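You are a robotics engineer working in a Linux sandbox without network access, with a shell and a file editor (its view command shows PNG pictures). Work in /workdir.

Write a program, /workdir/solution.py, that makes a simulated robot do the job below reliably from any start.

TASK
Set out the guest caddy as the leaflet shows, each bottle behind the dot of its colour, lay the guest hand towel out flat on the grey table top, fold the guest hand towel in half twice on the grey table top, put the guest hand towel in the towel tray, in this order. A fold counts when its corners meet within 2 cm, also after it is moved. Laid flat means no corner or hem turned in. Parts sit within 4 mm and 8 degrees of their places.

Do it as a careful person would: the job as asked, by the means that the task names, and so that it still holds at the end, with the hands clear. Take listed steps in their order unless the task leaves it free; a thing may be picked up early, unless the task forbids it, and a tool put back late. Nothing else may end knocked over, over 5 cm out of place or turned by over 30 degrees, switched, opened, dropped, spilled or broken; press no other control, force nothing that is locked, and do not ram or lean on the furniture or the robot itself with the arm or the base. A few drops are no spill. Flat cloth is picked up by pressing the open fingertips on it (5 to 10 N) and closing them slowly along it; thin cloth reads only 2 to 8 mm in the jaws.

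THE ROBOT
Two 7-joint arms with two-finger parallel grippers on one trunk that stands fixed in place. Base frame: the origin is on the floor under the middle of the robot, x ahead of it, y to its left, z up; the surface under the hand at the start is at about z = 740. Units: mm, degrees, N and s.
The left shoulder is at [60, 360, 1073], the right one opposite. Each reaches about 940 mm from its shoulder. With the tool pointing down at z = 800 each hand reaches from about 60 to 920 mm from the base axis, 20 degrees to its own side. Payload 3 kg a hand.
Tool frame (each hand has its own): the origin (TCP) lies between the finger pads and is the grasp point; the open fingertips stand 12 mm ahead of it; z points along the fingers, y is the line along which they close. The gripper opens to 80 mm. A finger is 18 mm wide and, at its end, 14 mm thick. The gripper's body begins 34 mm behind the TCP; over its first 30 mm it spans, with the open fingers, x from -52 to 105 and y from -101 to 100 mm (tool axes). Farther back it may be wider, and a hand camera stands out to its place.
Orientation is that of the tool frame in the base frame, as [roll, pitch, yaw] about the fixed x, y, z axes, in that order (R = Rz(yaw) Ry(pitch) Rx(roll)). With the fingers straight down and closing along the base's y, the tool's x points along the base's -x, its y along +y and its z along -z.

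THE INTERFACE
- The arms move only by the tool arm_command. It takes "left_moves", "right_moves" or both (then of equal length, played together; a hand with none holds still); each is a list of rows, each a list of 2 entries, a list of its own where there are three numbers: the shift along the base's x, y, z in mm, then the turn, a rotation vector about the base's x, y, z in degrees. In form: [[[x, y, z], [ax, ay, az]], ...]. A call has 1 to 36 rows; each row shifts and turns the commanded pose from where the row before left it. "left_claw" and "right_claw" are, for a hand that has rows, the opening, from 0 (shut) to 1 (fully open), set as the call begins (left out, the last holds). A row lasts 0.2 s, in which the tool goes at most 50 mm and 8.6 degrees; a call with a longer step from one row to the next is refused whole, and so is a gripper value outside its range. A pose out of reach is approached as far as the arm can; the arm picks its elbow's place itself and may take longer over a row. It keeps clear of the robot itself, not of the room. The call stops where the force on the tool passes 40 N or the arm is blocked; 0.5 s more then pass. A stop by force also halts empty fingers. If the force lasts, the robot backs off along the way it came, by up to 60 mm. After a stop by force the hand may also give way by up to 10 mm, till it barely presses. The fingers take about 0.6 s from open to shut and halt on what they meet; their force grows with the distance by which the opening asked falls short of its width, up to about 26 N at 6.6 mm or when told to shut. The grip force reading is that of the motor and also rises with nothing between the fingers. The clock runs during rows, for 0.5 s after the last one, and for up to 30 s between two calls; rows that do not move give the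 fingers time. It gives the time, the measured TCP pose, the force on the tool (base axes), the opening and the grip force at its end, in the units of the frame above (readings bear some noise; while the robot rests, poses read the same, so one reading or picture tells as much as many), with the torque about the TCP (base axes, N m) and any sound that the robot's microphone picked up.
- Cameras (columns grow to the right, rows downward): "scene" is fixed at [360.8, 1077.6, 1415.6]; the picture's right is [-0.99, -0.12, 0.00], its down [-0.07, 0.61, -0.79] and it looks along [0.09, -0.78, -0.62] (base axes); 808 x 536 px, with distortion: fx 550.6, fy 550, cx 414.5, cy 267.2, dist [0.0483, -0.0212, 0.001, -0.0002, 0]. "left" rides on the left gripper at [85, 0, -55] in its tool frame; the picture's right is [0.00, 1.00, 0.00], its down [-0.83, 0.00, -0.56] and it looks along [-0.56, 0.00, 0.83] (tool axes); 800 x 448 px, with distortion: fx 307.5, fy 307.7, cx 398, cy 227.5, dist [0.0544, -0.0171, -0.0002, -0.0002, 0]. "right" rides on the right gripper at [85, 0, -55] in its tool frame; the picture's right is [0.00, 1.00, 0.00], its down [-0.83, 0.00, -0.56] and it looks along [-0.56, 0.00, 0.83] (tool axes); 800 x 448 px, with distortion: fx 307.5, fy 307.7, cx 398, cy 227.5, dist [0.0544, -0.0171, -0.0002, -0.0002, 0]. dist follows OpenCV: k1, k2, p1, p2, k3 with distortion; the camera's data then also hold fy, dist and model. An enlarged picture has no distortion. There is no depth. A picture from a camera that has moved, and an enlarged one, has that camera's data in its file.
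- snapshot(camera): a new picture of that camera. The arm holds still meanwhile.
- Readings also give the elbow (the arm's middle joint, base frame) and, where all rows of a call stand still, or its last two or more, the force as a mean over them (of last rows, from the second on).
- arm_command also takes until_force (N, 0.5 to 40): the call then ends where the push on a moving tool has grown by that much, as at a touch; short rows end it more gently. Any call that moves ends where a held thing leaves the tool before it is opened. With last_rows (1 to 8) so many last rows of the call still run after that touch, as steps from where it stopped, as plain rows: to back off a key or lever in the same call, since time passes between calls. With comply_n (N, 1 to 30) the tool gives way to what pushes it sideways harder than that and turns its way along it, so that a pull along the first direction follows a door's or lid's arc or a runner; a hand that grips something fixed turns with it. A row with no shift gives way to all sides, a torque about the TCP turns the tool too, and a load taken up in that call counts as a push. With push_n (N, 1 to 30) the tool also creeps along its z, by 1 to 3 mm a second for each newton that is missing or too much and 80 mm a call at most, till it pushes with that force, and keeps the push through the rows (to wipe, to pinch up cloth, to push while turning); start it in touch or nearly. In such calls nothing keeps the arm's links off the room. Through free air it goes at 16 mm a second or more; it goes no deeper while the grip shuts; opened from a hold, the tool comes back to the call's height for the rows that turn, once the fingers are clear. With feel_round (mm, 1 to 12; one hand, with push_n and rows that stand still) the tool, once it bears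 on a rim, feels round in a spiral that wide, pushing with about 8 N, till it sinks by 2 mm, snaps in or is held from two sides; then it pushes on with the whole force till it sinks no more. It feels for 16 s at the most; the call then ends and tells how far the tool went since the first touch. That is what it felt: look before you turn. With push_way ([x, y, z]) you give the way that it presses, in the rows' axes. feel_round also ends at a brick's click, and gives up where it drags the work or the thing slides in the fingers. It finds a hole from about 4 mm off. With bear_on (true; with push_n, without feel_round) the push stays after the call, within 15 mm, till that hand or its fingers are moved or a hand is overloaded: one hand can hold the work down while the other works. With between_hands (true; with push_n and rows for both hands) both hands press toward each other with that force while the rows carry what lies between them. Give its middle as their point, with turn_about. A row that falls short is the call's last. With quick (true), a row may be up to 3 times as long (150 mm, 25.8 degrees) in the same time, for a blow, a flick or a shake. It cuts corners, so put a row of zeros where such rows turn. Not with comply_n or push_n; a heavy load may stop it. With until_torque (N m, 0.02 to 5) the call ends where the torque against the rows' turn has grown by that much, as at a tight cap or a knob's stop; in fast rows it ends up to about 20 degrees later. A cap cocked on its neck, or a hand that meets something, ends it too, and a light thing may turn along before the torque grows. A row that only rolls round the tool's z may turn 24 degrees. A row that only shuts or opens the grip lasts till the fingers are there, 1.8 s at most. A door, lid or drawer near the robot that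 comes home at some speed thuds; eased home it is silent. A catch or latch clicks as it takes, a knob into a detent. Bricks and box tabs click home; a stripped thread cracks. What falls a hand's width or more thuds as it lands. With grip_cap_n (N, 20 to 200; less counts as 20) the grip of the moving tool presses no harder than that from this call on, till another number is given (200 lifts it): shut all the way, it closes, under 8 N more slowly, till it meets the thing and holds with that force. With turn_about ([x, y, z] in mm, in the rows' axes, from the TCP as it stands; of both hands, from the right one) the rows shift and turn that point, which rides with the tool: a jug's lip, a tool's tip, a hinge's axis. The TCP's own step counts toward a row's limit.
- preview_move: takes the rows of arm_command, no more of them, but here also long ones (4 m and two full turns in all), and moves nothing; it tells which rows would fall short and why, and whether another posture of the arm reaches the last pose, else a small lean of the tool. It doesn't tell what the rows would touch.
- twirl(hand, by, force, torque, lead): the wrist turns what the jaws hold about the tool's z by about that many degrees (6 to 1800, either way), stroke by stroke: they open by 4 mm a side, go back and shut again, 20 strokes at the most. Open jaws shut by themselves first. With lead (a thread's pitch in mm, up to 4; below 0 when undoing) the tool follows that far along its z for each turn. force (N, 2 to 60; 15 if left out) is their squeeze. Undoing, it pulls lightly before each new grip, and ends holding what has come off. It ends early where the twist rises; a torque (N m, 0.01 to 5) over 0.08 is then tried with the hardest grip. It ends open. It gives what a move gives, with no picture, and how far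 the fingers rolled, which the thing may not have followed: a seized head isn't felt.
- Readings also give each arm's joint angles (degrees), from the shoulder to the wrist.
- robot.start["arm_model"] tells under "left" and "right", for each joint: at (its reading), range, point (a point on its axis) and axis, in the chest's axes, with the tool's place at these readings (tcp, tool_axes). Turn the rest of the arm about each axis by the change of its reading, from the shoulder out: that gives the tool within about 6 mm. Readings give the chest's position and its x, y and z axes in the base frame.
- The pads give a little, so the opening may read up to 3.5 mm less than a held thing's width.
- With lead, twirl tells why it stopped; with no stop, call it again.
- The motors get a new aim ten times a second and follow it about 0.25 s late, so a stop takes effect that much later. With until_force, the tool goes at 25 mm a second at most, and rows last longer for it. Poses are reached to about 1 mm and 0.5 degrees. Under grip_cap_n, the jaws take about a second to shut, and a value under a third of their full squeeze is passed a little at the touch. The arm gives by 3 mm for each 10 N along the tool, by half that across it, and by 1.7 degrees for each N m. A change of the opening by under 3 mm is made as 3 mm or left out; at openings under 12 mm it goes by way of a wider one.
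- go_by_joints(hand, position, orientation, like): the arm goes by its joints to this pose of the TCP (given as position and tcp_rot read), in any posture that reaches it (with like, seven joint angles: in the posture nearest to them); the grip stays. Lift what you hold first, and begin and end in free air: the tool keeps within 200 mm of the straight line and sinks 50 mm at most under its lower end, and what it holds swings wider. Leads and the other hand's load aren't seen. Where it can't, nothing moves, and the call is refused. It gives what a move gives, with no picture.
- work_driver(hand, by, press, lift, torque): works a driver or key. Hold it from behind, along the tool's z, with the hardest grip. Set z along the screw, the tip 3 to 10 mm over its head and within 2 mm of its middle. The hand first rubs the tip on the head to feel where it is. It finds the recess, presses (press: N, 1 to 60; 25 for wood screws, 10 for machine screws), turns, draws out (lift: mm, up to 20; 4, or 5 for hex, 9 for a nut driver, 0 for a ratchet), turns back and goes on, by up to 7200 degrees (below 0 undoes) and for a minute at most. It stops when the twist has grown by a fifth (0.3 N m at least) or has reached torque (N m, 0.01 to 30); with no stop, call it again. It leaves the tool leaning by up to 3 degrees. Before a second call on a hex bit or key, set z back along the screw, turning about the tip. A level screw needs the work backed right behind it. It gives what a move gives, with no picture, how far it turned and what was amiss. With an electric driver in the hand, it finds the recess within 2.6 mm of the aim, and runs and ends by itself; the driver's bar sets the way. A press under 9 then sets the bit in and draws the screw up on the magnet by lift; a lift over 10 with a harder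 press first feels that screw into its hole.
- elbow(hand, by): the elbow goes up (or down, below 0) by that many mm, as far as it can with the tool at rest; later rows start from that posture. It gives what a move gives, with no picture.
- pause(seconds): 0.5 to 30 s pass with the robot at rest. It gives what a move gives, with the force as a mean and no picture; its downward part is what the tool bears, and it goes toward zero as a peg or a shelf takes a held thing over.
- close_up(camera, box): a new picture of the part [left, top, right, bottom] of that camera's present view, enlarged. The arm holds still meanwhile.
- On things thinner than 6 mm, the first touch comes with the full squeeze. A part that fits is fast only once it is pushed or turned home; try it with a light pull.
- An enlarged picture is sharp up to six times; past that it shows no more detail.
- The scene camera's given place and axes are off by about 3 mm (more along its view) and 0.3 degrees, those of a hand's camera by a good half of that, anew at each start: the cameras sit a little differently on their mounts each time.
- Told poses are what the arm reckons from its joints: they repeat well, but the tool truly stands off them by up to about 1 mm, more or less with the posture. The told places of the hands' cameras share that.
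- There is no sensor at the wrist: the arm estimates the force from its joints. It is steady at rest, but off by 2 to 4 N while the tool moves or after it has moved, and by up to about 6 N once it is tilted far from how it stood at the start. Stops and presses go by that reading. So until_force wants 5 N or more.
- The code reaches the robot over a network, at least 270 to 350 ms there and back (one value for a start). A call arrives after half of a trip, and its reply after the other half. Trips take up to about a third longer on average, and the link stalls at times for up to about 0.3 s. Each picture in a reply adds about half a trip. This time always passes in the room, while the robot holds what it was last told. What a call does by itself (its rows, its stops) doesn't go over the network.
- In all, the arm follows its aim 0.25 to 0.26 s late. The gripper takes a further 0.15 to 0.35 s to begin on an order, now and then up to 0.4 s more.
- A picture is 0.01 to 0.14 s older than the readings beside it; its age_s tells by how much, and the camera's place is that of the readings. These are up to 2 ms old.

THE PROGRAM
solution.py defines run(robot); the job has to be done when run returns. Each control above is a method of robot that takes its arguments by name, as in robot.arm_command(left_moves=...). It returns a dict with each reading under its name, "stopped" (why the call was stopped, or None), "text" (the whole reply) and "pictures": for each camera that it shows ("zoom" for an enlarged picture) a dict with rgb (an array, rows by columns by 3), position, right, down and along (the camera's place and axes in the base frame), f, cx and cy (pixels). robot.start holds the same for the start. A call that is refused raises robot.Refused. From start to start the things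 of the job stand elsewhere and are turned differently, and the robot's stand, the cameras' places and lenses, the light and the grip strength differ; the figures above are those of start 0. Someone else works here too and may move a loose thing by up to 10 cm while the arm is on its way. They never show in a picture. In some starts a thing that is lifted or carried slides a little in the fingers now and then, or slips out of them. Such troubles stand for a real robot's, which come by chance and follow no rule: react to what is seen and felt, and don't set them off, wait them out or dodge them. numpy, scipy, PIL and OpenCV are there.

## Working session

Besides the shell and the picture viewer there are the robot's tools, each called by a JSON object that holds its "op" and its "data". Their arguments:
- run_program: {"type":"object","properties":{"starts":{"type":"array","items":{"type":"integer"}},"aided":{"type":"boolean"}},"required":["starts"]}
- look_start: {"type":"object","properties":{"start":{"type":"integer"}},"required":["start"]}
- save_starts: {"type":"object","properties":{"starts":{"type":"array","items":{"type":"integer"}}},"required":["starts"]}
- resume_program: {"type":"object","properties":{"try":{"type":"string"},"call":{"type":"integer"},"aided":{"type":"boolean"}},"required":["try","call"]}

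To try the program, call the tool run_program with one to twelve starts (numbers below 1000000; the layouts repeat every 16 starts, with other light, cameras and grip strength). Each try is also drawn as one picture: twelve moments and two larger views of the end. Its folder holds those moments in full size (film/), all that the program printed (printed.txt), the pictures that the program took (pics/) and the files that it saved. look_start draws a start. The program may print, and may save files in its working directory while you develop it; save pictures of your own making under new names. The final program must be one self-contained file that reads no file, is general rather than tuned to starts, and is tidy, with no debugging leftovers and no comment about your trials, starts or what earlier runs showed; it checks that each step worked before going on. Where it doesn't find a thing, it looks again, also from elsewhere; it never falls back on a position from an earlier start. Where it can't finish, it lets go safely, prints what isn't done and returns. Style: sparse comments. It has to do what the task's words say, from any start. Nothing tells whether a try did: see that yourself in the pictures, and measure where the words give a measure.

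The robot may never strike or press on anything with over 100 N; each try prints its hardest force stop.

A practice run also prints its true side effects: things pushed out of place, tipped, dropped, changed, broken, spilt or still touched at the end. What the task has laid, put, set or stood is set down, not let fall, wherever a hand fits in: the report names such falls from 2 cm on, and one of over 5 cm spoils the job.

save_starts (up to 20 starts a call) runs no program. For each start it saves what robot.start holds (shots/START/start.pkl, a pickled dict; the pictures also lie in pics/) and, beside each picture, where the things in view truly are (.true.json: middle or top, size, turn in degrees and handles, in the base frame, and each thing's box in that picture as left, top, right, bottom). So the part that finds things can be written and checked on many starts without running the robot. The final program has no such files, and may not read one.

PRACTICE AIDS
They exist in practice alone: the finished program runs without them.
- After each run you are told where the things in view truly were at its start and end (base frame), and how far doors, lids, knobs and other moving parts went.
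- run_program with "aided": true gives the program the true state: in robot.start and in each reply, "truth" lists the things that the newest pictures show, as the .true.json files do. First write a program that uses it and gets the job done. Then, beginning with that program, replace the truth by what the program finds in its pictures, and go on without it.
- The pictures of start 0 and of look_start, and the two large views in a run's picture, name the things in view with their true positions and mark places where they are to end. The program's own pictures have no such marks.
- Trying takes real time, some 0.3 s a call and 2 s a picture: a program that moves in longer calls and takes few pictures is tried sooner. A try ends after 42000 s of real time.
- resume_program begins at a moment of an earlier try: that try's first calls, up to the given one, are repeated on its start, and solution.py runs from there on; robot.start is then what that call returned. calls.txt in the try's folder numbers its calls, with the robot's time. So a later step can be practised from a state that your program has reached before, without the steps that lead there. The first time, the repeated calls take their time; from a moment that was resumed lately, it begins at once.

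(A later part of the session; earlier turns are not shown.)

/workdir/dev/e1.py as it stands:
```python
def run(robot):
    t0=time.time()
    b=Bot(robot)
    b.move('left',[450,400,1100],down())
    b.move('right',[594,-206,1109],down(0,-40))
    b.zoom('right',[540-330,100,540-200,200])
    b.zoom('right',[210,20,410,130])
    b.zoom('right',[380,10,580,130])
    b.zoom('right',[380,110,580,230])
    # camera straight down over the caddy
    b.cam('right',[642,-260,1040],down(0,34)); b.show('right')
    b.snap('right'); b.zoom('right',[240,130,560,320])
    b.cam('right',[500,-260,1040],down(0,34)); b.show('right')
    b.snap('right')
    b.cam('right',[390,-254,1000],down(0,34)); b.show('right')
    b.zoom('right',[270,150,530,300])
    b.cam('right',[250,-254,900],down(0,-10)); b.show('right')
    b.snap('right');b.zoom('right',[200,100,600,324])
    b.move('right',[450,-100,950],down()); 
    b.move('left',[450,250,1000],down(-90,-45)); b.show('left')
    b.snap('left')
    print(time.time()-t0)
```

```bash
cd /workdir; cat dev/x5.py; cat dev/w9.py; cat dev/faketowel.py | head -70
```

```text
LIMIT=200
TRAYS={0:(496,592),1:(702,367),2:(577,376),3:(488,505),4:(681,420),5:(592,119),6:(644,351),7:(634,421),8:(646,365),9:(629,373),10:(710,374),11:(575,299),12:(583,475),13:(393,395),14:(449,557),15:(603,386)}
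def layout(b):
    t=SPY.truth.get('towel tray')
    if not t and b.tray is None: return 12
    c=vec(t['centre'][:2]) if t else b.tray[:2,3]
    return min(TRAYS,key=lambda k:norm(c-TRAYS[k]))
_rel=Towel.release
DIP=0
def release(T,hands,gap=50,shift=(0,0)):
    if len(hands)==2 and norm(shift)>40:
        T.bench.eyes.look('left'); log('   held',*state(T))
        if DIP and gap>35:
            T.arms.hold(hands,3,gap=gap); T.arms.command({h:[[[0,0,-DIP],[0,0,0]]] for h in hands})
    return _rel(T,hands,gap,shift)
Towel.release=release
@guarded
def run(robot):
    trace_towel(); b=Bench(robot); b.get_bearings(); loose(b); T=Towel(b); A=b.arms; L=layout(b); k=[0,1,2,3,6,7,9,10,11,12,14,15,4,5,8,13].index(L)
    G=globals(); G['SET_ASIDE']=[10,12][k%2]; G['DIP']=[0,4][k//2%2]; log('P1',SET_ASIDE,DIP)
    T.allowance=lambda:45
    T.choose_site(); o=flat(T,2)
    if not o: return
    G['LIMIT']=265; folds=T.first_fold(o)
    while folds<3 and (folds or SPY.t<150): folds=T.advance(folds)

LIMIT=700
_full=run
def brushloop(robot):
    trace(Caddy,'set_out',args=False); trace(Caddy,'put_in'); trace(Caddy,'plan',args=False); trace(Caddy,'see_brush_in_hole',lambda s,v:bt(s),False)
    trace(Caddy,'is_home',lambda s,p,v:f'{tr(p.name)} seat{s.seat(p)[:2,3]}')
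    b=Bench(robot); C=Caddy(b); v=b.get_bearings(); C.read_dots(v); br=C.brush; A=b.arms
    C.set_out(v)
    fg,fl=Caddy.grasp,Caddy.let_go
    def grasp(s,p,h,pose):
        r=fg(s,p,h,pose); b.eyes.look(h); log('    gripped',r,A.gap(h),I(A.pose(h)-vec(s.seat(br)[:3,3],0,0,0)),bt(s)); return r
    def let_go(s,h):
        b.eyes.look(h); log('    placed',I(A.pose(h)-vec(s.seat(br)[:3,3],0,0,0)),I(A.now[h+'_contact_force']),bt(s)); fl(s,h)
    Caddy.grasp,Caddy.let_go=grasp,let_go
    while SPY.t<LIMIT+60 and br.home:
        seat=C.seat(br); yaw=rnd.choice([45,-45,90,180,20,0]); R=turn(*(rnd.choice([3,5])*way(rnd.uniform(0,360)))); ab=carry(seat,(0,0,13))
        goal=rigid(R,ab-R@ab)@seat@upright((0,0),0,yaw); log('PERTURB',yaw,np.degrees(R[:2,2]))
        plan=C.checked(C.options(br,br.frame,[goal],C.obstacles(br)))
        if plan and A.travel(plan.hand,moved(plan.pick,z=HOVER)) and fg(C,br,plan.hand,plan.pick):
            A.move(plan.hand,moved(plan.pick,z=2),moved(plan.place,z=2),step=5); A.settle(plan.hand,plan.place); fl(C,plan.hand)
        C.right_brush()
@guarded
def run(robot):
    y=[t for t in robot.start['truth'] if t['name']=='towel tray' and 'centre' in t]; y=vec(y[0]['centre'][:2]) if y else vec(0,0)
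    if any(norm(y-p)<12 for p in ((681,420),(449,557),(603,386),(592,119))):
        globals()['LIMIT']=800; return _full(robot._r)
    trace_towel()
    b=Bench(robot); b.get_bearings(); loose(b); T=Towel(b)
    try:
        while 1: r=T.put_away(); log(SPY.n,SPY.t,'DONE',r); T.redone=0; T.shunned=[]
    except GiveUp as e: log('GIVEUP',e)
# smoke test of a towel experiment: python dev/faketowel.py exp.py layouts...
exec(open('/workdir/dev/sites.py').read())
exp=sys.argv[1]
for f in('dbg.py','c3.py'): exec(open('/workdir/dev/'+f).read())
def log(*a):
    if a[0]=='CRASH' or a[0]=='BAD' or VERB: print(*a)
VERB='-v' in sys.argv
for e in exp.split(','): exec(compile(open('/workdir/dev/'+e).read(),e,'exec'))
_Bench=Bench; _follow=Arms.follow
def follow(s,paths,*a,**k):
    for h,ps in paths.items():
        ps=[s.pose(h)]+list(ps)
        for a0,b0 in zip(ps,ps[1:]):
            bad=[p for p in np.linspace(a0,b0,5)[1:] if strain(h,p)==math.inf or crowding(p,50,B.blocks())==math.inf and p[2]>775]
            if bad: log('BAD',[f.name for f in traceback.extract_stack()[-6:-1] if f.name!='g'][-3:],h,bad[0],round(stretch(h,bad[0])),round(bad[0][3]-azimuth(h,bad[0])+45*SIDE[h])); break
    return _follow(s,paths,*a,**k)
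import traceback; Arms.follow=follow
def after(name,fn,before=False):
    f=getattr(Towel,name)
    def g(s,*a,**k):
        if before: fn(s,*a)
        r=f(s,*a,**k)
        if not before: fn(s,*a)
        return r
    setattr(Towel,name,g)
def setp(p): R.poly=np.array(p,float)
after('lay',lambda s,*a:setp(level_quad(s.near,411)))
def pulled(s,st,p,*a):
    if p.layers==1: setp(level_quad(s.far-(207,0),207))
after('take_hem',pulled)
def half(s,st,p,*a):
    if p.layers==4: setp(level_quad(s.far-(207,0),207))
    if p.layers==2: d=s.sideways; q=level_quad(s.far-(207,0),207); q[q[:,1]*d<s.far[1]*d,1]=s.far[1]; setp(q)
after('turn_over',half)
def snapshot(s,camera,f=Fake.snapshot):
    r=f(s,camera); p=r['pictures'][camera]; v=View(p); im=np.full((448,800,3),150,np.uint8)
    pts=np.vstack([np.linspace(a,b,30) for a,b in zip(s.poly,np.roll(s.poly,-1,0))]); cv2.fillPoly(im,[np.int32(v.pixels(at_height(pts,746)).clip(-3000,3000))],(125,90,150))
    p['rgb']=np.uint8(im*B.eyes.tint[camera]); c=at_height(np.resize(s.poly,(4,2)),743).tolist()
    SPY.truth['guest hand towel']=dict(own_corners=c,lies_open=1,top_z=750); return r
Fake.snapshot=snapshot
for n in [int(a) for a in sys.argv[2:] if a.isdigit()]:
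    Bench=_Bench; R,B=bench(n); R.parts=[]; t=R.T['guest hand towel']; C=np.array(t['own_corners'],float)[:,:2]; a=heading(C[3]-t['centre'][:2]); R.poly=C[3]+np.array([(0,0),(-165,150),(-285,20),(-270,-30),(-190,-50),(-218,-120),(-150,-125),(-60,-50)])@turn(z=a)[:2,:2].T
    def Bench(robot): B.arms.robot=robot; B.get_bearings=lambda:None; return B
    print('layout',n); run(R); print('  t',round(R.t))
```

```bash
cd /workdir; ls; wc -l src/*.py; cat /tmp/e1.py | head -20; ls dev; ls runs | tail -20
```

```text
__pycache__
dev
pics
runs
shots
solution.py
src
src_017
src_020
src_022
src_023
src_027
src_028
src_029
src_030
src_031
src_032
src_033
src_039
src_040
src_040b
start0
   315 src/a_base.py
   316 src/b_sight.py
   202 src/c_things.py
   146 src/d_bench.py
   433 src/e_caddy.py
   128 src/f_outline.py
   719 src/g_towel.py
    29 src/h_main.py
  2288 total
import re
def sub(f,a,b):
    s=open(f).read(); assert s.count(a)==1,(f,a,s.count(a)); open(f,'w').write(s.replace(a,b))
g='/workdir/src/g_towel.py'
sub(g,"TOP_CORNER = Pinch(4, 1, 44, 50, 17.9, 17.5, 20, 40)","TOP_CORNER = Pinch(4, 1, 44, 50, 18.4, 19.6, 20, 40)")
sub(g,'''        along = way(heading(corner.inward) - sense * corner.angle / 2)
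        at = corner.at + along * np.clip(pinch.depth / math.tan(math.radians(min(corner.angle, 90))), 0, 16)
        found = []
        for pitch in range(-36, 37, 6):
            pose = pinching(hand, at, along, sense * left_of(along), pinch, pitch)
            cost = strain(hand, pose) + 0.3 * abs(pitch) if tips_of(pose)[0] > self.bench.edge + 8 else math.inf
            if cost < math.inf and (crowded := crowding(moved(pose, z=2), pinch.gap, blocks)) < 15:
                found.append((cost + crowded, pose))
        return found
''','''        hem, found = heading(corner.inward) - sense * corner.angle / 2, []
        side = pinch.from_side + np.clip(pinch.depth / math.tan(math.radians(min(corner.angle, 90))), 0, 16)
        for skew, pitch in itertools.product((0, -14, 16, -26, 32), range(-36, 37, 6)):
            if pitch == -36 and found and min(map(cost_of, found)) < 15 + abs(skew):
                break
            along = way(hem - sense * skew)
a.png
a1.png
a2.png
b.png
c1.py
c2.py
c3.py
c4.py
cam.py
cv.py
data.py
dbg.py
e1.py
e2.py
e3.py
e4.py
e5.py
e6.py
e7.py
e8.py
e9.py
edge1.py
edge2.py
f1.py
f2.py
f3.py
f4.py
f5.py
f6.py
f7.py
f8.py
f9.py
fake.py
faketowel.py
g1.py
g10.py
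g11.py
g2.py
g3.py
g4.py
g5.py
g6.py
g7.py
g8.py
g9.py
h1.py
hems0.py
iv.py
iv2.py
iv3.py
layouts.py
lays.py
lg.sh
lib0.py
lib1.py
lib2.py
lk.py
lt.sh
map.py
mk.sh
mont.py
o1.txt
o2.txt
over1.py
over2.py
p21.py
r0.py
r1.py
r2.py
replay.py
sig.py
sitemap.py
sites.py
snap.py
sp.py
t1.py
t10.py
t2.py
t3.py
t4.py
t5.py
t6.py
t7.py
t8.py
t9.py
tint1.py
top.py
tr.py
trayt.py
tv.py
tw.py
vw.py
vw2.py
vz.py
w0.py
w1.py
w2.py
w3.py
w4.py
w5.py
w5t.py
w6.py
w6t.py
w7.py
w7t.py
w8.py
w8t.py
w9.py
x0.py
x1.py
x2.py
x2t.py
x3.py
x4.py
x4t.py
x5.py
x5t.py
040_start182
040_start183
040_start185
040_start186
040_start187
040_start188
040_start190
040_start191
041_start192
041_start193
041_start194
041_start195
041_start196
041_start197
041_start200
041_start202
041_start203
041_start205
041_start206
041_start207
```

```bash
cd /workdir; cat src/g_towel.py | head -420
```

```text
# ---------------------------------------------------------------- holding cloth

# The inner finger pins the cloth so deep from its edge. The outer one pushes the edge up against it, and by its height
# over the table takes that many of the layers. What ends up in the jaws falls flat again when they open.
Pinch = namedtuple("Pinch", "layers taken depth gap inner outer from_side in_jaws")
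SINGLE = Pinch(1, 1, 34, 41, 3.6, 1.0, 18, 35)
DOUBLE = Pinch(2, 2, 56, 62, 7.2, 0.3, 15, 49)
PACKET = Pinch(4, 4, 66, 73, 14.4, -0.5, 0, 49)
TOP_LAYER = Pinch(2, 1, 48, 55, 9.0, 8.7, 28, 40)
TOP_CORNER = Pinch(4, 1, 44, 50, 18.4, 19.6, 20, 40)
ARM_GIVE = 1.8
AHEAD = vec(1, 0)


def together(*steps):
    return {hand: [step[hand] for step in steps] for hand in steps[0]}


def raised(poses, z):
    return {hand: moved(pose, z=z) for hand, pose in poses.items()}


def tips_of(pose):
    return carry(frame_of(pose), (0, 0, FINGERTIP))


def wrist_gap(poses):
    wrists, tips = (np.subtract(*[carry(frame_of(pose), (0, 0, z)) for pose in poses.values()]) for z in (-207, 0))
    return min(norm(wrists) - 30 * abs(tips[0]) / norm(tips), norm(tips) + 110)


def elbow_room(poses):
    """0 where two hands have room beside each other, infinite where they would meet."""
    gap = wrist_gap(poses) if len(poses) > 1 else math.inf
    return max(0, 256 - gap) if gap > 205 else math.inf


def eased(poses, line=None):
    """The same fingertips, with the hands leaning as far as their reach needs: along the line, if one is given."""
    choices = []
    for hand, pose in poses.items():
        tips, best = tips_of(pose), []
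        sideways = left_of(way(pose[3]))
        for toward in (sideways, way(azimuth(hand, tips))) if line is None else (line,):
            options = [(angle, tips_at(tips[:2], tips[2], pose[3], pose[4:] + angle * toward)) for angle in range(-68, 69, 4)]
            best.append(min(((min(strain(hand, p), 100 + abs(stretch(hand, p) - 450)) + 0.35 * abs(angle)
                              + 20 * max(0, TABLE + 12 - p[2] - (PALM @ axes(p)[2]).min()), p)
                             for angle, p in options), key=cost_of))
        choices.append(best)
    options = [(sum(cost for cost, _ in choice), dict(zip(poses, (pose for _, pose in choice))))
               for choice in itertools.product(*choices)]
    return min(options, key=lambda option: option[0] + min(elbow_room(option[1]), 200))[1]


def deeper(pinch, misses):
    more = min(4 * misses, 8, 80 - pinch.gap)
    return pinch._replace(depth=pinch.depth + more, gap=pinch.gap + more, in_jaws=pinch.in_jaws + 0.7 * more)


def facing(corners):
    """For each hand, the way along the hem toward the other."""
    return {hand: unit(corners[OTHER[hand]] - corners[hand]) for hand in corners}


def across(corners, toward):
    normal = left_of(facing(corners)["left"])
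    return normal * np.sign(normal @ toward)


def midway(corners):
    return np.mean(list(corners.values()), 0)


def on_hem(hand, spot, along, inward, z, pitch=0.0, roll=0.0):
    """Fingers astride a line along the hem, with the camera outward."""
    return tips_at(spot, z, easy_yaw(hand, spot, heading(along)), pitch * along + roll * inward)


def slope_of(pinch):
    return (pinch.inner - pinch.outer) / (pinch.gap + 14)


def pinching(hand, corner, along, inward, pinch, pitch):
    spot = corner + pinch.from_side * along + (pinch.depth - pinch.gap / 2) * inward
    z = TABLE + 0.3 + pinch.inner - slope_of(pinch) * pinch.gap / 2 + 0.157 * abs(pitch)
    return on_hem(hand, spot, along, inward, z, pitch, math.degrees(slope_of(pinch)))


def inward_of(pose, pinch):
    closing = left_of(way(pose[3]))
    return closing * np.sign(closing @ pose[4:] * slope_of(pinch))


def respaced(corners, span):
    """Corners so far apart; of two that lie one behind the other, the far one stays."""
    along, excess = facing(corners), norm(np.subtract(*corners.values())) - span
    return {hand: corner + along[hand] * excess * (1 + along[hand][0]) / 2 for hand, corner in corners.items()}


def abreast(hands, half, middle, z, onward=AHEAD):
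    """Poses that hold a hem so high, square to the way onward."""
    return eased({hand: tips_at(middle + half * SIDE[hand] * left_of(onward), TABLE + z, heading(onward) - 90 * SIDE[hand])
                  for hand in hands})


def swing(start, goal):
    """Steps from one hold to another in which the hands turn round their middle, and rise early."""
    ends = [{hand: tips_of(pose) for hand, pose in poses.items()} for poses in (start, goal)]
    steps = []
    for share in (0.25, 0.5, 0.75):
        step, middle = {}, np.average([midway(end) for end in ends], 0, (1 - share, share))
        for hand in start:
            first, last = (end[hand][:2] - midway(end)[:2] for end in ends)
            angle = heading(last) + (1 - share) * wrap(heading(first) - heading(last))
            xy = middle[:2] + np.interp(share, (0, 1), (norm(first), norm(last))) * way(angle)
            z = np.interp(math.sqrt(share), (0, 1), [end[hand][2] for end in ends])
            step[hand] = tips_at(xy, z, np.interp(share, (0, 1), (start[hand][3], goal[hand][3])))
        steps.append(eased(step))
    return steps + [goal]


def trailing(hands, half, origin, onward, length, spare=0):
    """Steps from where the towel hangs free to where its held hem lies at the origin, and the rest onward from it.
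    The free end lands nearer by the spare length, which piles up under the hands."""
    path = np.array([(length + 44, length + 14)] * 5 + [(length + 4, length - 16), (0.815 * length, 0.85 * length),
                                                         (0.45 * length, 0.44 * length), (60, 48), (SINGLE.in_jaws, 10)])
    if spare:
        path = np.maximum(path - (spare, 0), (75, 45))
    return [abreast(hands, half, origin + far * onward, z, onward) for far, z in path]


def clear_of(blocks, poses):
    """The same poses, raised as far as the hands need."""
    return next((higher for higher in (raised(poses, z) for z in range(0, 160, 12))
                 if all(crowding(pose, 30, blocks) < math.inf for pose in higher.values())), raised(poses, 160))


def level_quad(near, depth):
    return near + np.array([(depth, -0.5), (depth, 0.5), (0, 0.5), (0, -0.5)]) * (1, WIDTH)


# ---------------------------------------------------------------- the towel

Stroke = namedtuple("Stroke", "cost starts targets pitches picks drops")
FOLDED_LENGTH, FOLDED_WIDTH = 207.0, 153.0
SHAPES = ((LENGTH, WIDTH, 16), (FOLDED_LENGTH, WIDTH, 24), (FOLDED_LENGTH, FOLDED_WIDTH, 36))
TRAY_FLOOR, TRAY_ROOM = TABLE + 6, vec(138, 103)
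# In the second fold the upper layer takes the shorter way round, so the first one sets it a little aside.
SET_ASIDE, MEET = 13.5, 20.0
PATIENCE = 1450.0


class Towel:
    def __init__(self, bench):
        self.bench, self.arms, self.eyes = bench, bench.arms, bench.eyes
        self.where = bench.caddy[:2, 3] + (-70, 380)
        self.near = self.far = self.sideways = None
        self.misses = self.slides = self.peels = self.idle = 0
        self.hint, self.shunned = ([], 0), []
        self.hem_end, self.packet = 0.0, False
        self.set_aside, self.apart = SET_ASIDE, {}

    # ---- seeing

    def look(self, layers=1):
        """The whole outline, from above."""
        best = None
        for distance, shift in ((560, 0), (560, 0), (620, 0), (620, 250), (620, -250)):
            view = self.bench.look_at(self.where + (-15, shift), distance - 50 * layers)
            self.bench.spot_tray([view])
            outline = Outline(view, layers)
            if outline.area:
                best, self.where = outline, outline.middle
                if outline.seen.mean() > (0.995 if distance < 600 else 0.9):
                    break
        if best is None:
            raise GiveUp("the towel isn't found")
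        return best

    def sight(self, corners, outward, layers, within):
        """Each hand's camera finds its corner anew; None if one doesn't."""
        along, found = facing(corners), {}
        for hand, corner in corners.items():
            outline = Outline(self.eyes.look(hand), layers)
            found[hand] = outline.square_corner(corner, heading(outward - along[hand]), within)
        return None if any(corner is None for corner in found.values()) else found

    # ---- planning

    def stroke(self, starts, targets, pinch, blocks):
        """The best lean of each hand along the hem for taking these corners to those."""
        onward, rated = unit(midway(targets) - midway(starts)), {}
        for hand in HANDS:
            along, ahead, rated[hand] = facing(starts)[hand], facing(targets)[hand], []
            for pitch in range(-30, 31, 6):
                poses = [pinching(hand, starts[hand], along, across(starts, onward), pinch, pitch),
                         on_hem(hand, targets[hand] + pinch.from_side * ahead - pinch.in_jaws * onward, ahead, onward,
                                TABLE + 6 + 12 * pinch.taken, pitch)]
                cost = sum(strain(hand, pose) for pose in poses) + 0.3 * abs(pitch) + 0.4 * max(0, 24 * along[0] - pitch) * (along[0] > 0.7)
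                if cost < math.inf:
                    rated[hand].append((cost + sum(crowding(moved(pose, z=2), pinch.gap, blocks) for pose in poses), pitch, *poses))
        options = [Stroke(math.inf, starts, targets, None, None, None)]
        for pair in itertools.product(*rated.values()):
            costs, pitches, picks, drops = (dict(zip(HANDS, values)) for values in zip(*pair))
            options.append(Stroke(sum(costs.values()) + elbow_room(picks), starts, targets, pitches, picks, drops))
        return min(options, key=cost_of)

    def first_strokes(self, quad, far, blocks):
        targets = {hand: far + (0, WIDTH / 2 * SIDE[hand]) for hand in HANDS}
        return [self.stroke({"left": quad[2], "right": quad[3]}, targets, SINGLE, blocks)]

    def second_strokes(self, quad, sideways, blocks):
        order = (0, 1) if sideways > 0 else (1, 0)
        return sorted((self.stroke(*({far: quad[a], OTHER[far]: quad[3 - a]} for a in order), DOUBLE, blocks)
                       for far in HANDS), key=cost_of)

    def choose_site(self):
        """Where the near hem is to lie when the towel is spread, where the far one when it is folded,
        and toward which side the second fold goes."""
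        blocks, edge, rated = self.bench.blocks(), self.bench.edge, []
        area = lattice((0, LENGTH), (-WIDTH / 2, WIDTH / 2), step=12)
        area = area[np.abs((area - (LENGTH / 2, 0)) / (LENGTH, WIDTH)).max(1) > 0.49]
        for near in lattice((edge + 12, edge + 132), self.bench.caddy[1, 3] + (270, 550), step=8):
            clear = np.array([block.beside(area + near).min() for block in blocks])
            folded = min(norm(near + (9, 135 * SIDE[hand]) - SHOULDER[hand][:2]) for hand in HANDS)
            far = max(norm(near + (LENGTH, 135 * SIDE[hand]) - SHOULDER[hand][:2]) for hand in HANDS)
            rated.append((np.sum((40 - clear).clip(0) ** 2) / 16 + max(0, edge + 34 - near[0]) ** 2 / 8
                          + max(0, 325 - folded) ** 2 / 25 + max(0, far - 790) ** 2 / 400
                          + sum(4 * max(0, 24 - norm(near - old)) for old in self.shunned), near))
        for _, self.near in sorted(rated, key=cost_of)[:40]:
            if self.first_strokes(level_quad(self.near, LENGTH), self.near + (280, 0), blocks)[0].cost < math.inf:
                break
        rated = []
        for shift in lattice((200, 320), (-40, 40), step=40):
            far = self.near + shift
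            clear = min(block.beside(area * (0.6, 1) + far - (FOLDED_LENGTH + 20, 0)).min() for block in blocks)
            cost = (self.first_strokes(level_quad(self.near, LENGTH), far, blocks)[0].cost + max(0, 45 - clear) ** 2 / 12
                    + 0.3 * abs(shift[1]) + 0.03 * abs(far[0] - 580))
            half = level_quad(far - (FOLDED_LENGTH, 0), FOLDED_LENGTH)
            rated += [(cost + stroke.cost - 4 * sideways, far, sideways, stroke)
                      for sideways in (1, -1) for stroke in self.second_strokes(half, sideways, blocks)]
        rated.sort(key=cost_of)
        _, self.far, self.sideways, _ = next((option for option in rated if option[0] < math.inf
                                              and self.approach(option[3].picks, option[3].drops)), rated[0])
        self.shunned.append(self.near)

    def grips(self, hand, corner, sense, pinch, blocks):
        """(cost, pose) for the ways to pinch the hem that leaves a corner anticlockwise (1) or clockwise (-1)."""
        hem, found = heading(corner.inward) - sense * corner.angle / 2, []
        side = pinch.from_side + np.clip(pinch.depth / math.tan(math.radians(min(corner.angle, 90))), 0, 16)
        for skew, pitch in itertools.product((0, -14, 16, -26, 32), range(-36, 37, 6)):
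            if pitch == -36 and found and min(map(cost_of, found)) < 15 + abs(skew):
                break
            along = way(hem - sense * skew)
            at = corner.at + (side - 0.5 * skew) * way(hem) - pinch.from_side * along
            pose = pinching(hand, at, along, sense * left_of(along), pinch, pitch)
            cost = strain(hand, pose) + 0.3 * abs(pitch) + abs(skew) if tips_of(pose)[0] > self.bench.edge + 8 else math.inf
            if cost < math.inf and (crowded := crowding(moved(pose, z=2), pinch.gap, blocks)) < 15:
                found.append((cost + crowded, pose))
        return found

    def hem_grips(self, first, second, pinch):
        """Poses of both hands for pinching the ends of a hem, the best first, then some with more room between them."""
        blocks, found = self.bench.blocks(), []
        for hand in HANDS:
            turning = wrap(heading((first.at - second.at) * SIDE[hand]) - 90)
            if abs(turning) > 135:
                continue
            untwisted = ([grip for grip in self.grips(h, *end, pinch, blocks) if abs(grip[1][3] + 90 * SIDE[h] - turning) < 120]
                         for h, end in ((hand, (first, 1)), (OTHER[hand], (second, -1))))
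            options = [(a + b + elbow_room({hand: p, OTHER[hand]: q}) + abs(turning) / 4, {hand: p, OTHER[hand]: q})
                       for (a, p), (b, q) in itertools.product(*untwisted)]
            while options:
                found.append(min(options, key=cost_of))
                options = [option for option in options if wrist_gap(option[1]) > wrist_gap(found[-1][1]) + 35]
        return [poses for cost, poses in sorted(found, key=cost_of)[:5] if cost < 170]

    def crosswise_site(self):
        """Where to lay a long hem so that both hands can then take the short one on the right."""
        for shift in sorted(lattice((20, 100), (50, 130), step=40), key=norm):
            near = self.near + shift
            ends = [Corner(near + (x, -190), way(inward), 90.0, 0.0, 0) for x, inward in ((0, 45), (WIDTH, 135))]
            if self.hem_grips(*ends, SINGLE):
                return near
        return self.near + (60, 70)

    def plain_grip(self, outline, wanted):
        """A pose for pinching a pleat out of the cloth, well inside the outline and near the wanted spot."""
        blocks, rated = self.bench.blocks(), []
        spots = lattice(*zip(outline.points.min(0), outline.points.max(0)), step=15)
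        spots = sorted(spots, key=lambda spot: norm(spot - wanted) - 4 * min(outline.inside(spot), 40))
        tray = Block(self.bench.tray[:3, 3], TABLE + 35, (131, 96), heading(self.bench.tray[:, 0]))
        for rank, spot in enumerate(spots[:60]):
            in_tray = tray.beside(spot) < -40
            for hand, yaw in itertools.product(HANDS, (0, 45, 90, 135)):
                pose = tips_at(spot, TABLE + 6 + 32 * in_tray, easy_yaw(hand, spot, yaw, 180))
                pose = eased({hand: pose}, way(yaw))[hand]
                cost = strain(hand, pose) + 0.3 * norm(pose[4:]) + rank if spot[0] > self.bench.edge + 45 else math.inf
                if cost < math.inf:
                    rated.append((cost + crowding(pose, 60, blocks), {hand: pose}))
            if rated and min(rated, key=cost_of)[0] < rank + 15:
                break
        return next((poses for cost, poses in sorted(rated, key=cost_of)[:6] if cost < math.inf and self.hover(poses)), None)

    # ---- handling

    def approach(self, poses, *later):
        """Paths to over these poses, if the hands can go on from there through the later ones."""
        for aside in (set(HANDS) - set(poses), HANDS):
            for hand in aside:
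                self.bench.park(hand)
            paths = self.arms.routes(eased(raised(poses, 95)), self.bench.headroom())
            if self.arms.can_follow({hand: paths[hand] + [step[hand] for step in (poses, *later)] for hand in poses}):
                return paths
        return None

    def hover(self, poses, *later):
        paths = self.approach(poses, *later)
        return paths and self.arms.follow(paths, gap=80)

    def pinch(self, poses, pinch):
        arms, near = self.arms, raised(poses, 3 + 2.4 * pinch.layers)
        arms.follow(together(eased(raised(poses, 65)), *[raised(poses, 42)] * 3), gap=pinch.gap)
        arms.follow(together(near), 8, until_force=9)
        if all(arms.pose(hand)[2] < near[hand][2] + 8 for hand in poses):
            arms.follow(together(*[raised(poses, -ARM_GIVE)] * 2), 0.8 + 0.4 * pinch.layers, grip_cap_n=20)
            self.squeeze({hand: inward_of(pose, pinch) for hand, pose in poses.items()}, pinch)
        self.misses = 0 if self.holds(poses) else self.misses + 1
        return not self.misses or self.release(poses, pinch.gap)

    def squeeze(self, inward, pinch):
        """Closes by steps, while the hands follow so that the inner fingers stay where they are."""
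        gaps = (pinch.gap, 0.72 * pinch.gap, 0.46 * pinch.gap, 0)
        for wide, narrow, sink in zip(gaps, gaps[1:], (slope_of(pinch), slope_of(pinch) / 2, 0)):
            shift = (wide - max(narrow, 3 * pinch.taken)) / 4
            self.arms.command({hand: [[(shift * vec(way, -sink)).tolist(), [0, 0, 0]]] * 2 + [STILL]
                               for hand, way in inward.items()}, narrow)
        self.arms.command({hand: [[[0, 0, 5], [0, 0, 0]]] + [STILL] * 2 for hand in inward}, 0)

    def pleat(self, poses):
        """Feels down onto the cloth and pinches it."""
        self.arms.hold(poses, gap=60)
        low = {hand: moved(pose, z=TABLE + 2.5 - carry(frame_of(pose), fingers(60))[:, 2].min()) for hand, pose in poses.items()}
        self.arms.follow(together(low), 5, until_force=6)
        self.arms.hold(poses, 4, push_n=7)
        self.arms.hold(poses, 6, gap=0, push_n=7, grip_cap_n=20)
        return self.holds(poses) or self.release(poses)

    def holds(self, hands):
        return all(1.2 < self.arms.gap(hand) < 27 for hand in hands)

    def held(self, hands):
        return {hand: self.arms.pose(hand) for hand in hands}

    def carry(self, *steps, step=25):
        paths = together(*steps)
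        self.arms.follow(paths, step)
        return not self.arms.now["stopped"] and self.arms.lag(paths) < 25 and self.holds(paths)

    def release(self, hands, gap=50, shift=(0, 0)):
        rows = [STILL] * 3 + [[[*map(float, vec(shift) / 3), 0], [0, 0, 0]]] * (3 if any(shift) else 1)
        self.arms.command(dict.fromkeys(hands, rows), max(gap, *(self.arms.gap(hand) + 8 for hand in hands)))
        poses = self.held(hands)
        self.arms.follow(together(raised(poses, 25), eased(raised(poses, 100))), 20)
        return False

    def diagonal(self, hand):
        onward = unit(vec(LENGTH, 200))
        return trailing([hand], 0, self.near + (15, -100), onward, 440)

    def put_down(self):
        """After a slip, whatever is still held is trailed down toward the robot."""
        hands = [hand for hand in HANDS if self.holds([hand])]
        if hands and self.arms.pose(hands[0])[2] > TABLE + 70:
            hand = hands[0]
            self.bench.park(OTHER[hand])
            self.carry(*[step for step in self.diagonal(hand)[4:] if step[hand][2] < self.arms.pose(hand)[2] + 30])
        self.where = self.near + (180, 0)
        return self.release(hands[:1] or HANDS)

    def draw_taut(self, half):
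        """Parts the hands till the hem between them pulls; gives half their distance."""
        self.arms.follow(together(abreast(HANDS, 190, self.near + (150, 0), 280)), 2, until_force=6)
        return max(half, np.subtract(*[tips_of(self.arms.pose(hand)) for hand in HANDS])[1] / 2 - 2)

    def lay(self, poses, doubled):
        """Lifts the pinched towel till it hangs, and trails it down onto the site.
        If the hands hold it doubled, the free end is laid where they can take it next."""
        lifted = eased(raised(poses, 50))
        half = np.clip(norm(np.subtract(*map(tips_of, poses.values()))) / 2 - 8, 110, 122)
        if not self.carry(lifted, *swing(lifted, abreast(HANDS, half, self.near + (150, 0), 280)), step=35):
            return self.put_down()
        half, spare = self.draw_taut(half), 100 * doubled
        if half > 148:
            origin, length = self.crosswise_site(), WIDTH
            steps = trailing(HANDS, min(half, 170), origin, AHEAD, WIDTH + 25)
        else:
            origin, length = self.near, LENGTH - spare
            steps = trailing(HANDS, half, origin, AHEAD, LENGTH, spare)
            self.hint = [origin + (length - 30, WIDTH / 2 * side) for side in (1, -1)], -2
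        steps = [clear_of(self.bench.blocks(), step) for step in steps]
        if not (self.carry(*swing(self.held(HANDS), steps[0]), step=35) and self.carry(*steps[1:])):
            return self.put_down()
        self.where, self.hem_end = origin + (length / 2, 0), 180.0
        return self.release(HANDS, 32, -36 * AHEAD)

    def shake_out(self, outline):
        """Lets the towel hang from one hand, and trails it down."""
        poses = self.packet and outline.is_rectangle(*SHAPES[2], self.hem_end) and self.take_corner(outline)
        if not poses:
            poses = self.plain_grip(outline, outline.points[np.argmax(outline.points @ (1, self.sideways))])
            if not poses:
                raise GiveUp("the towel is out of reach")
            if not self.pleat(poses):
                return
        (hand, pose), self.packet = *self.held(poses).items(), False
        lifted, steps = [eased({hand: moved(pose, z=z)}) for z in (60, 300)], self.diagonal(hand)
        if not (self.carry(*lifted, *swing(lifted[1], steps[0]), step=35) and self.carry(*steps[1:])):
```

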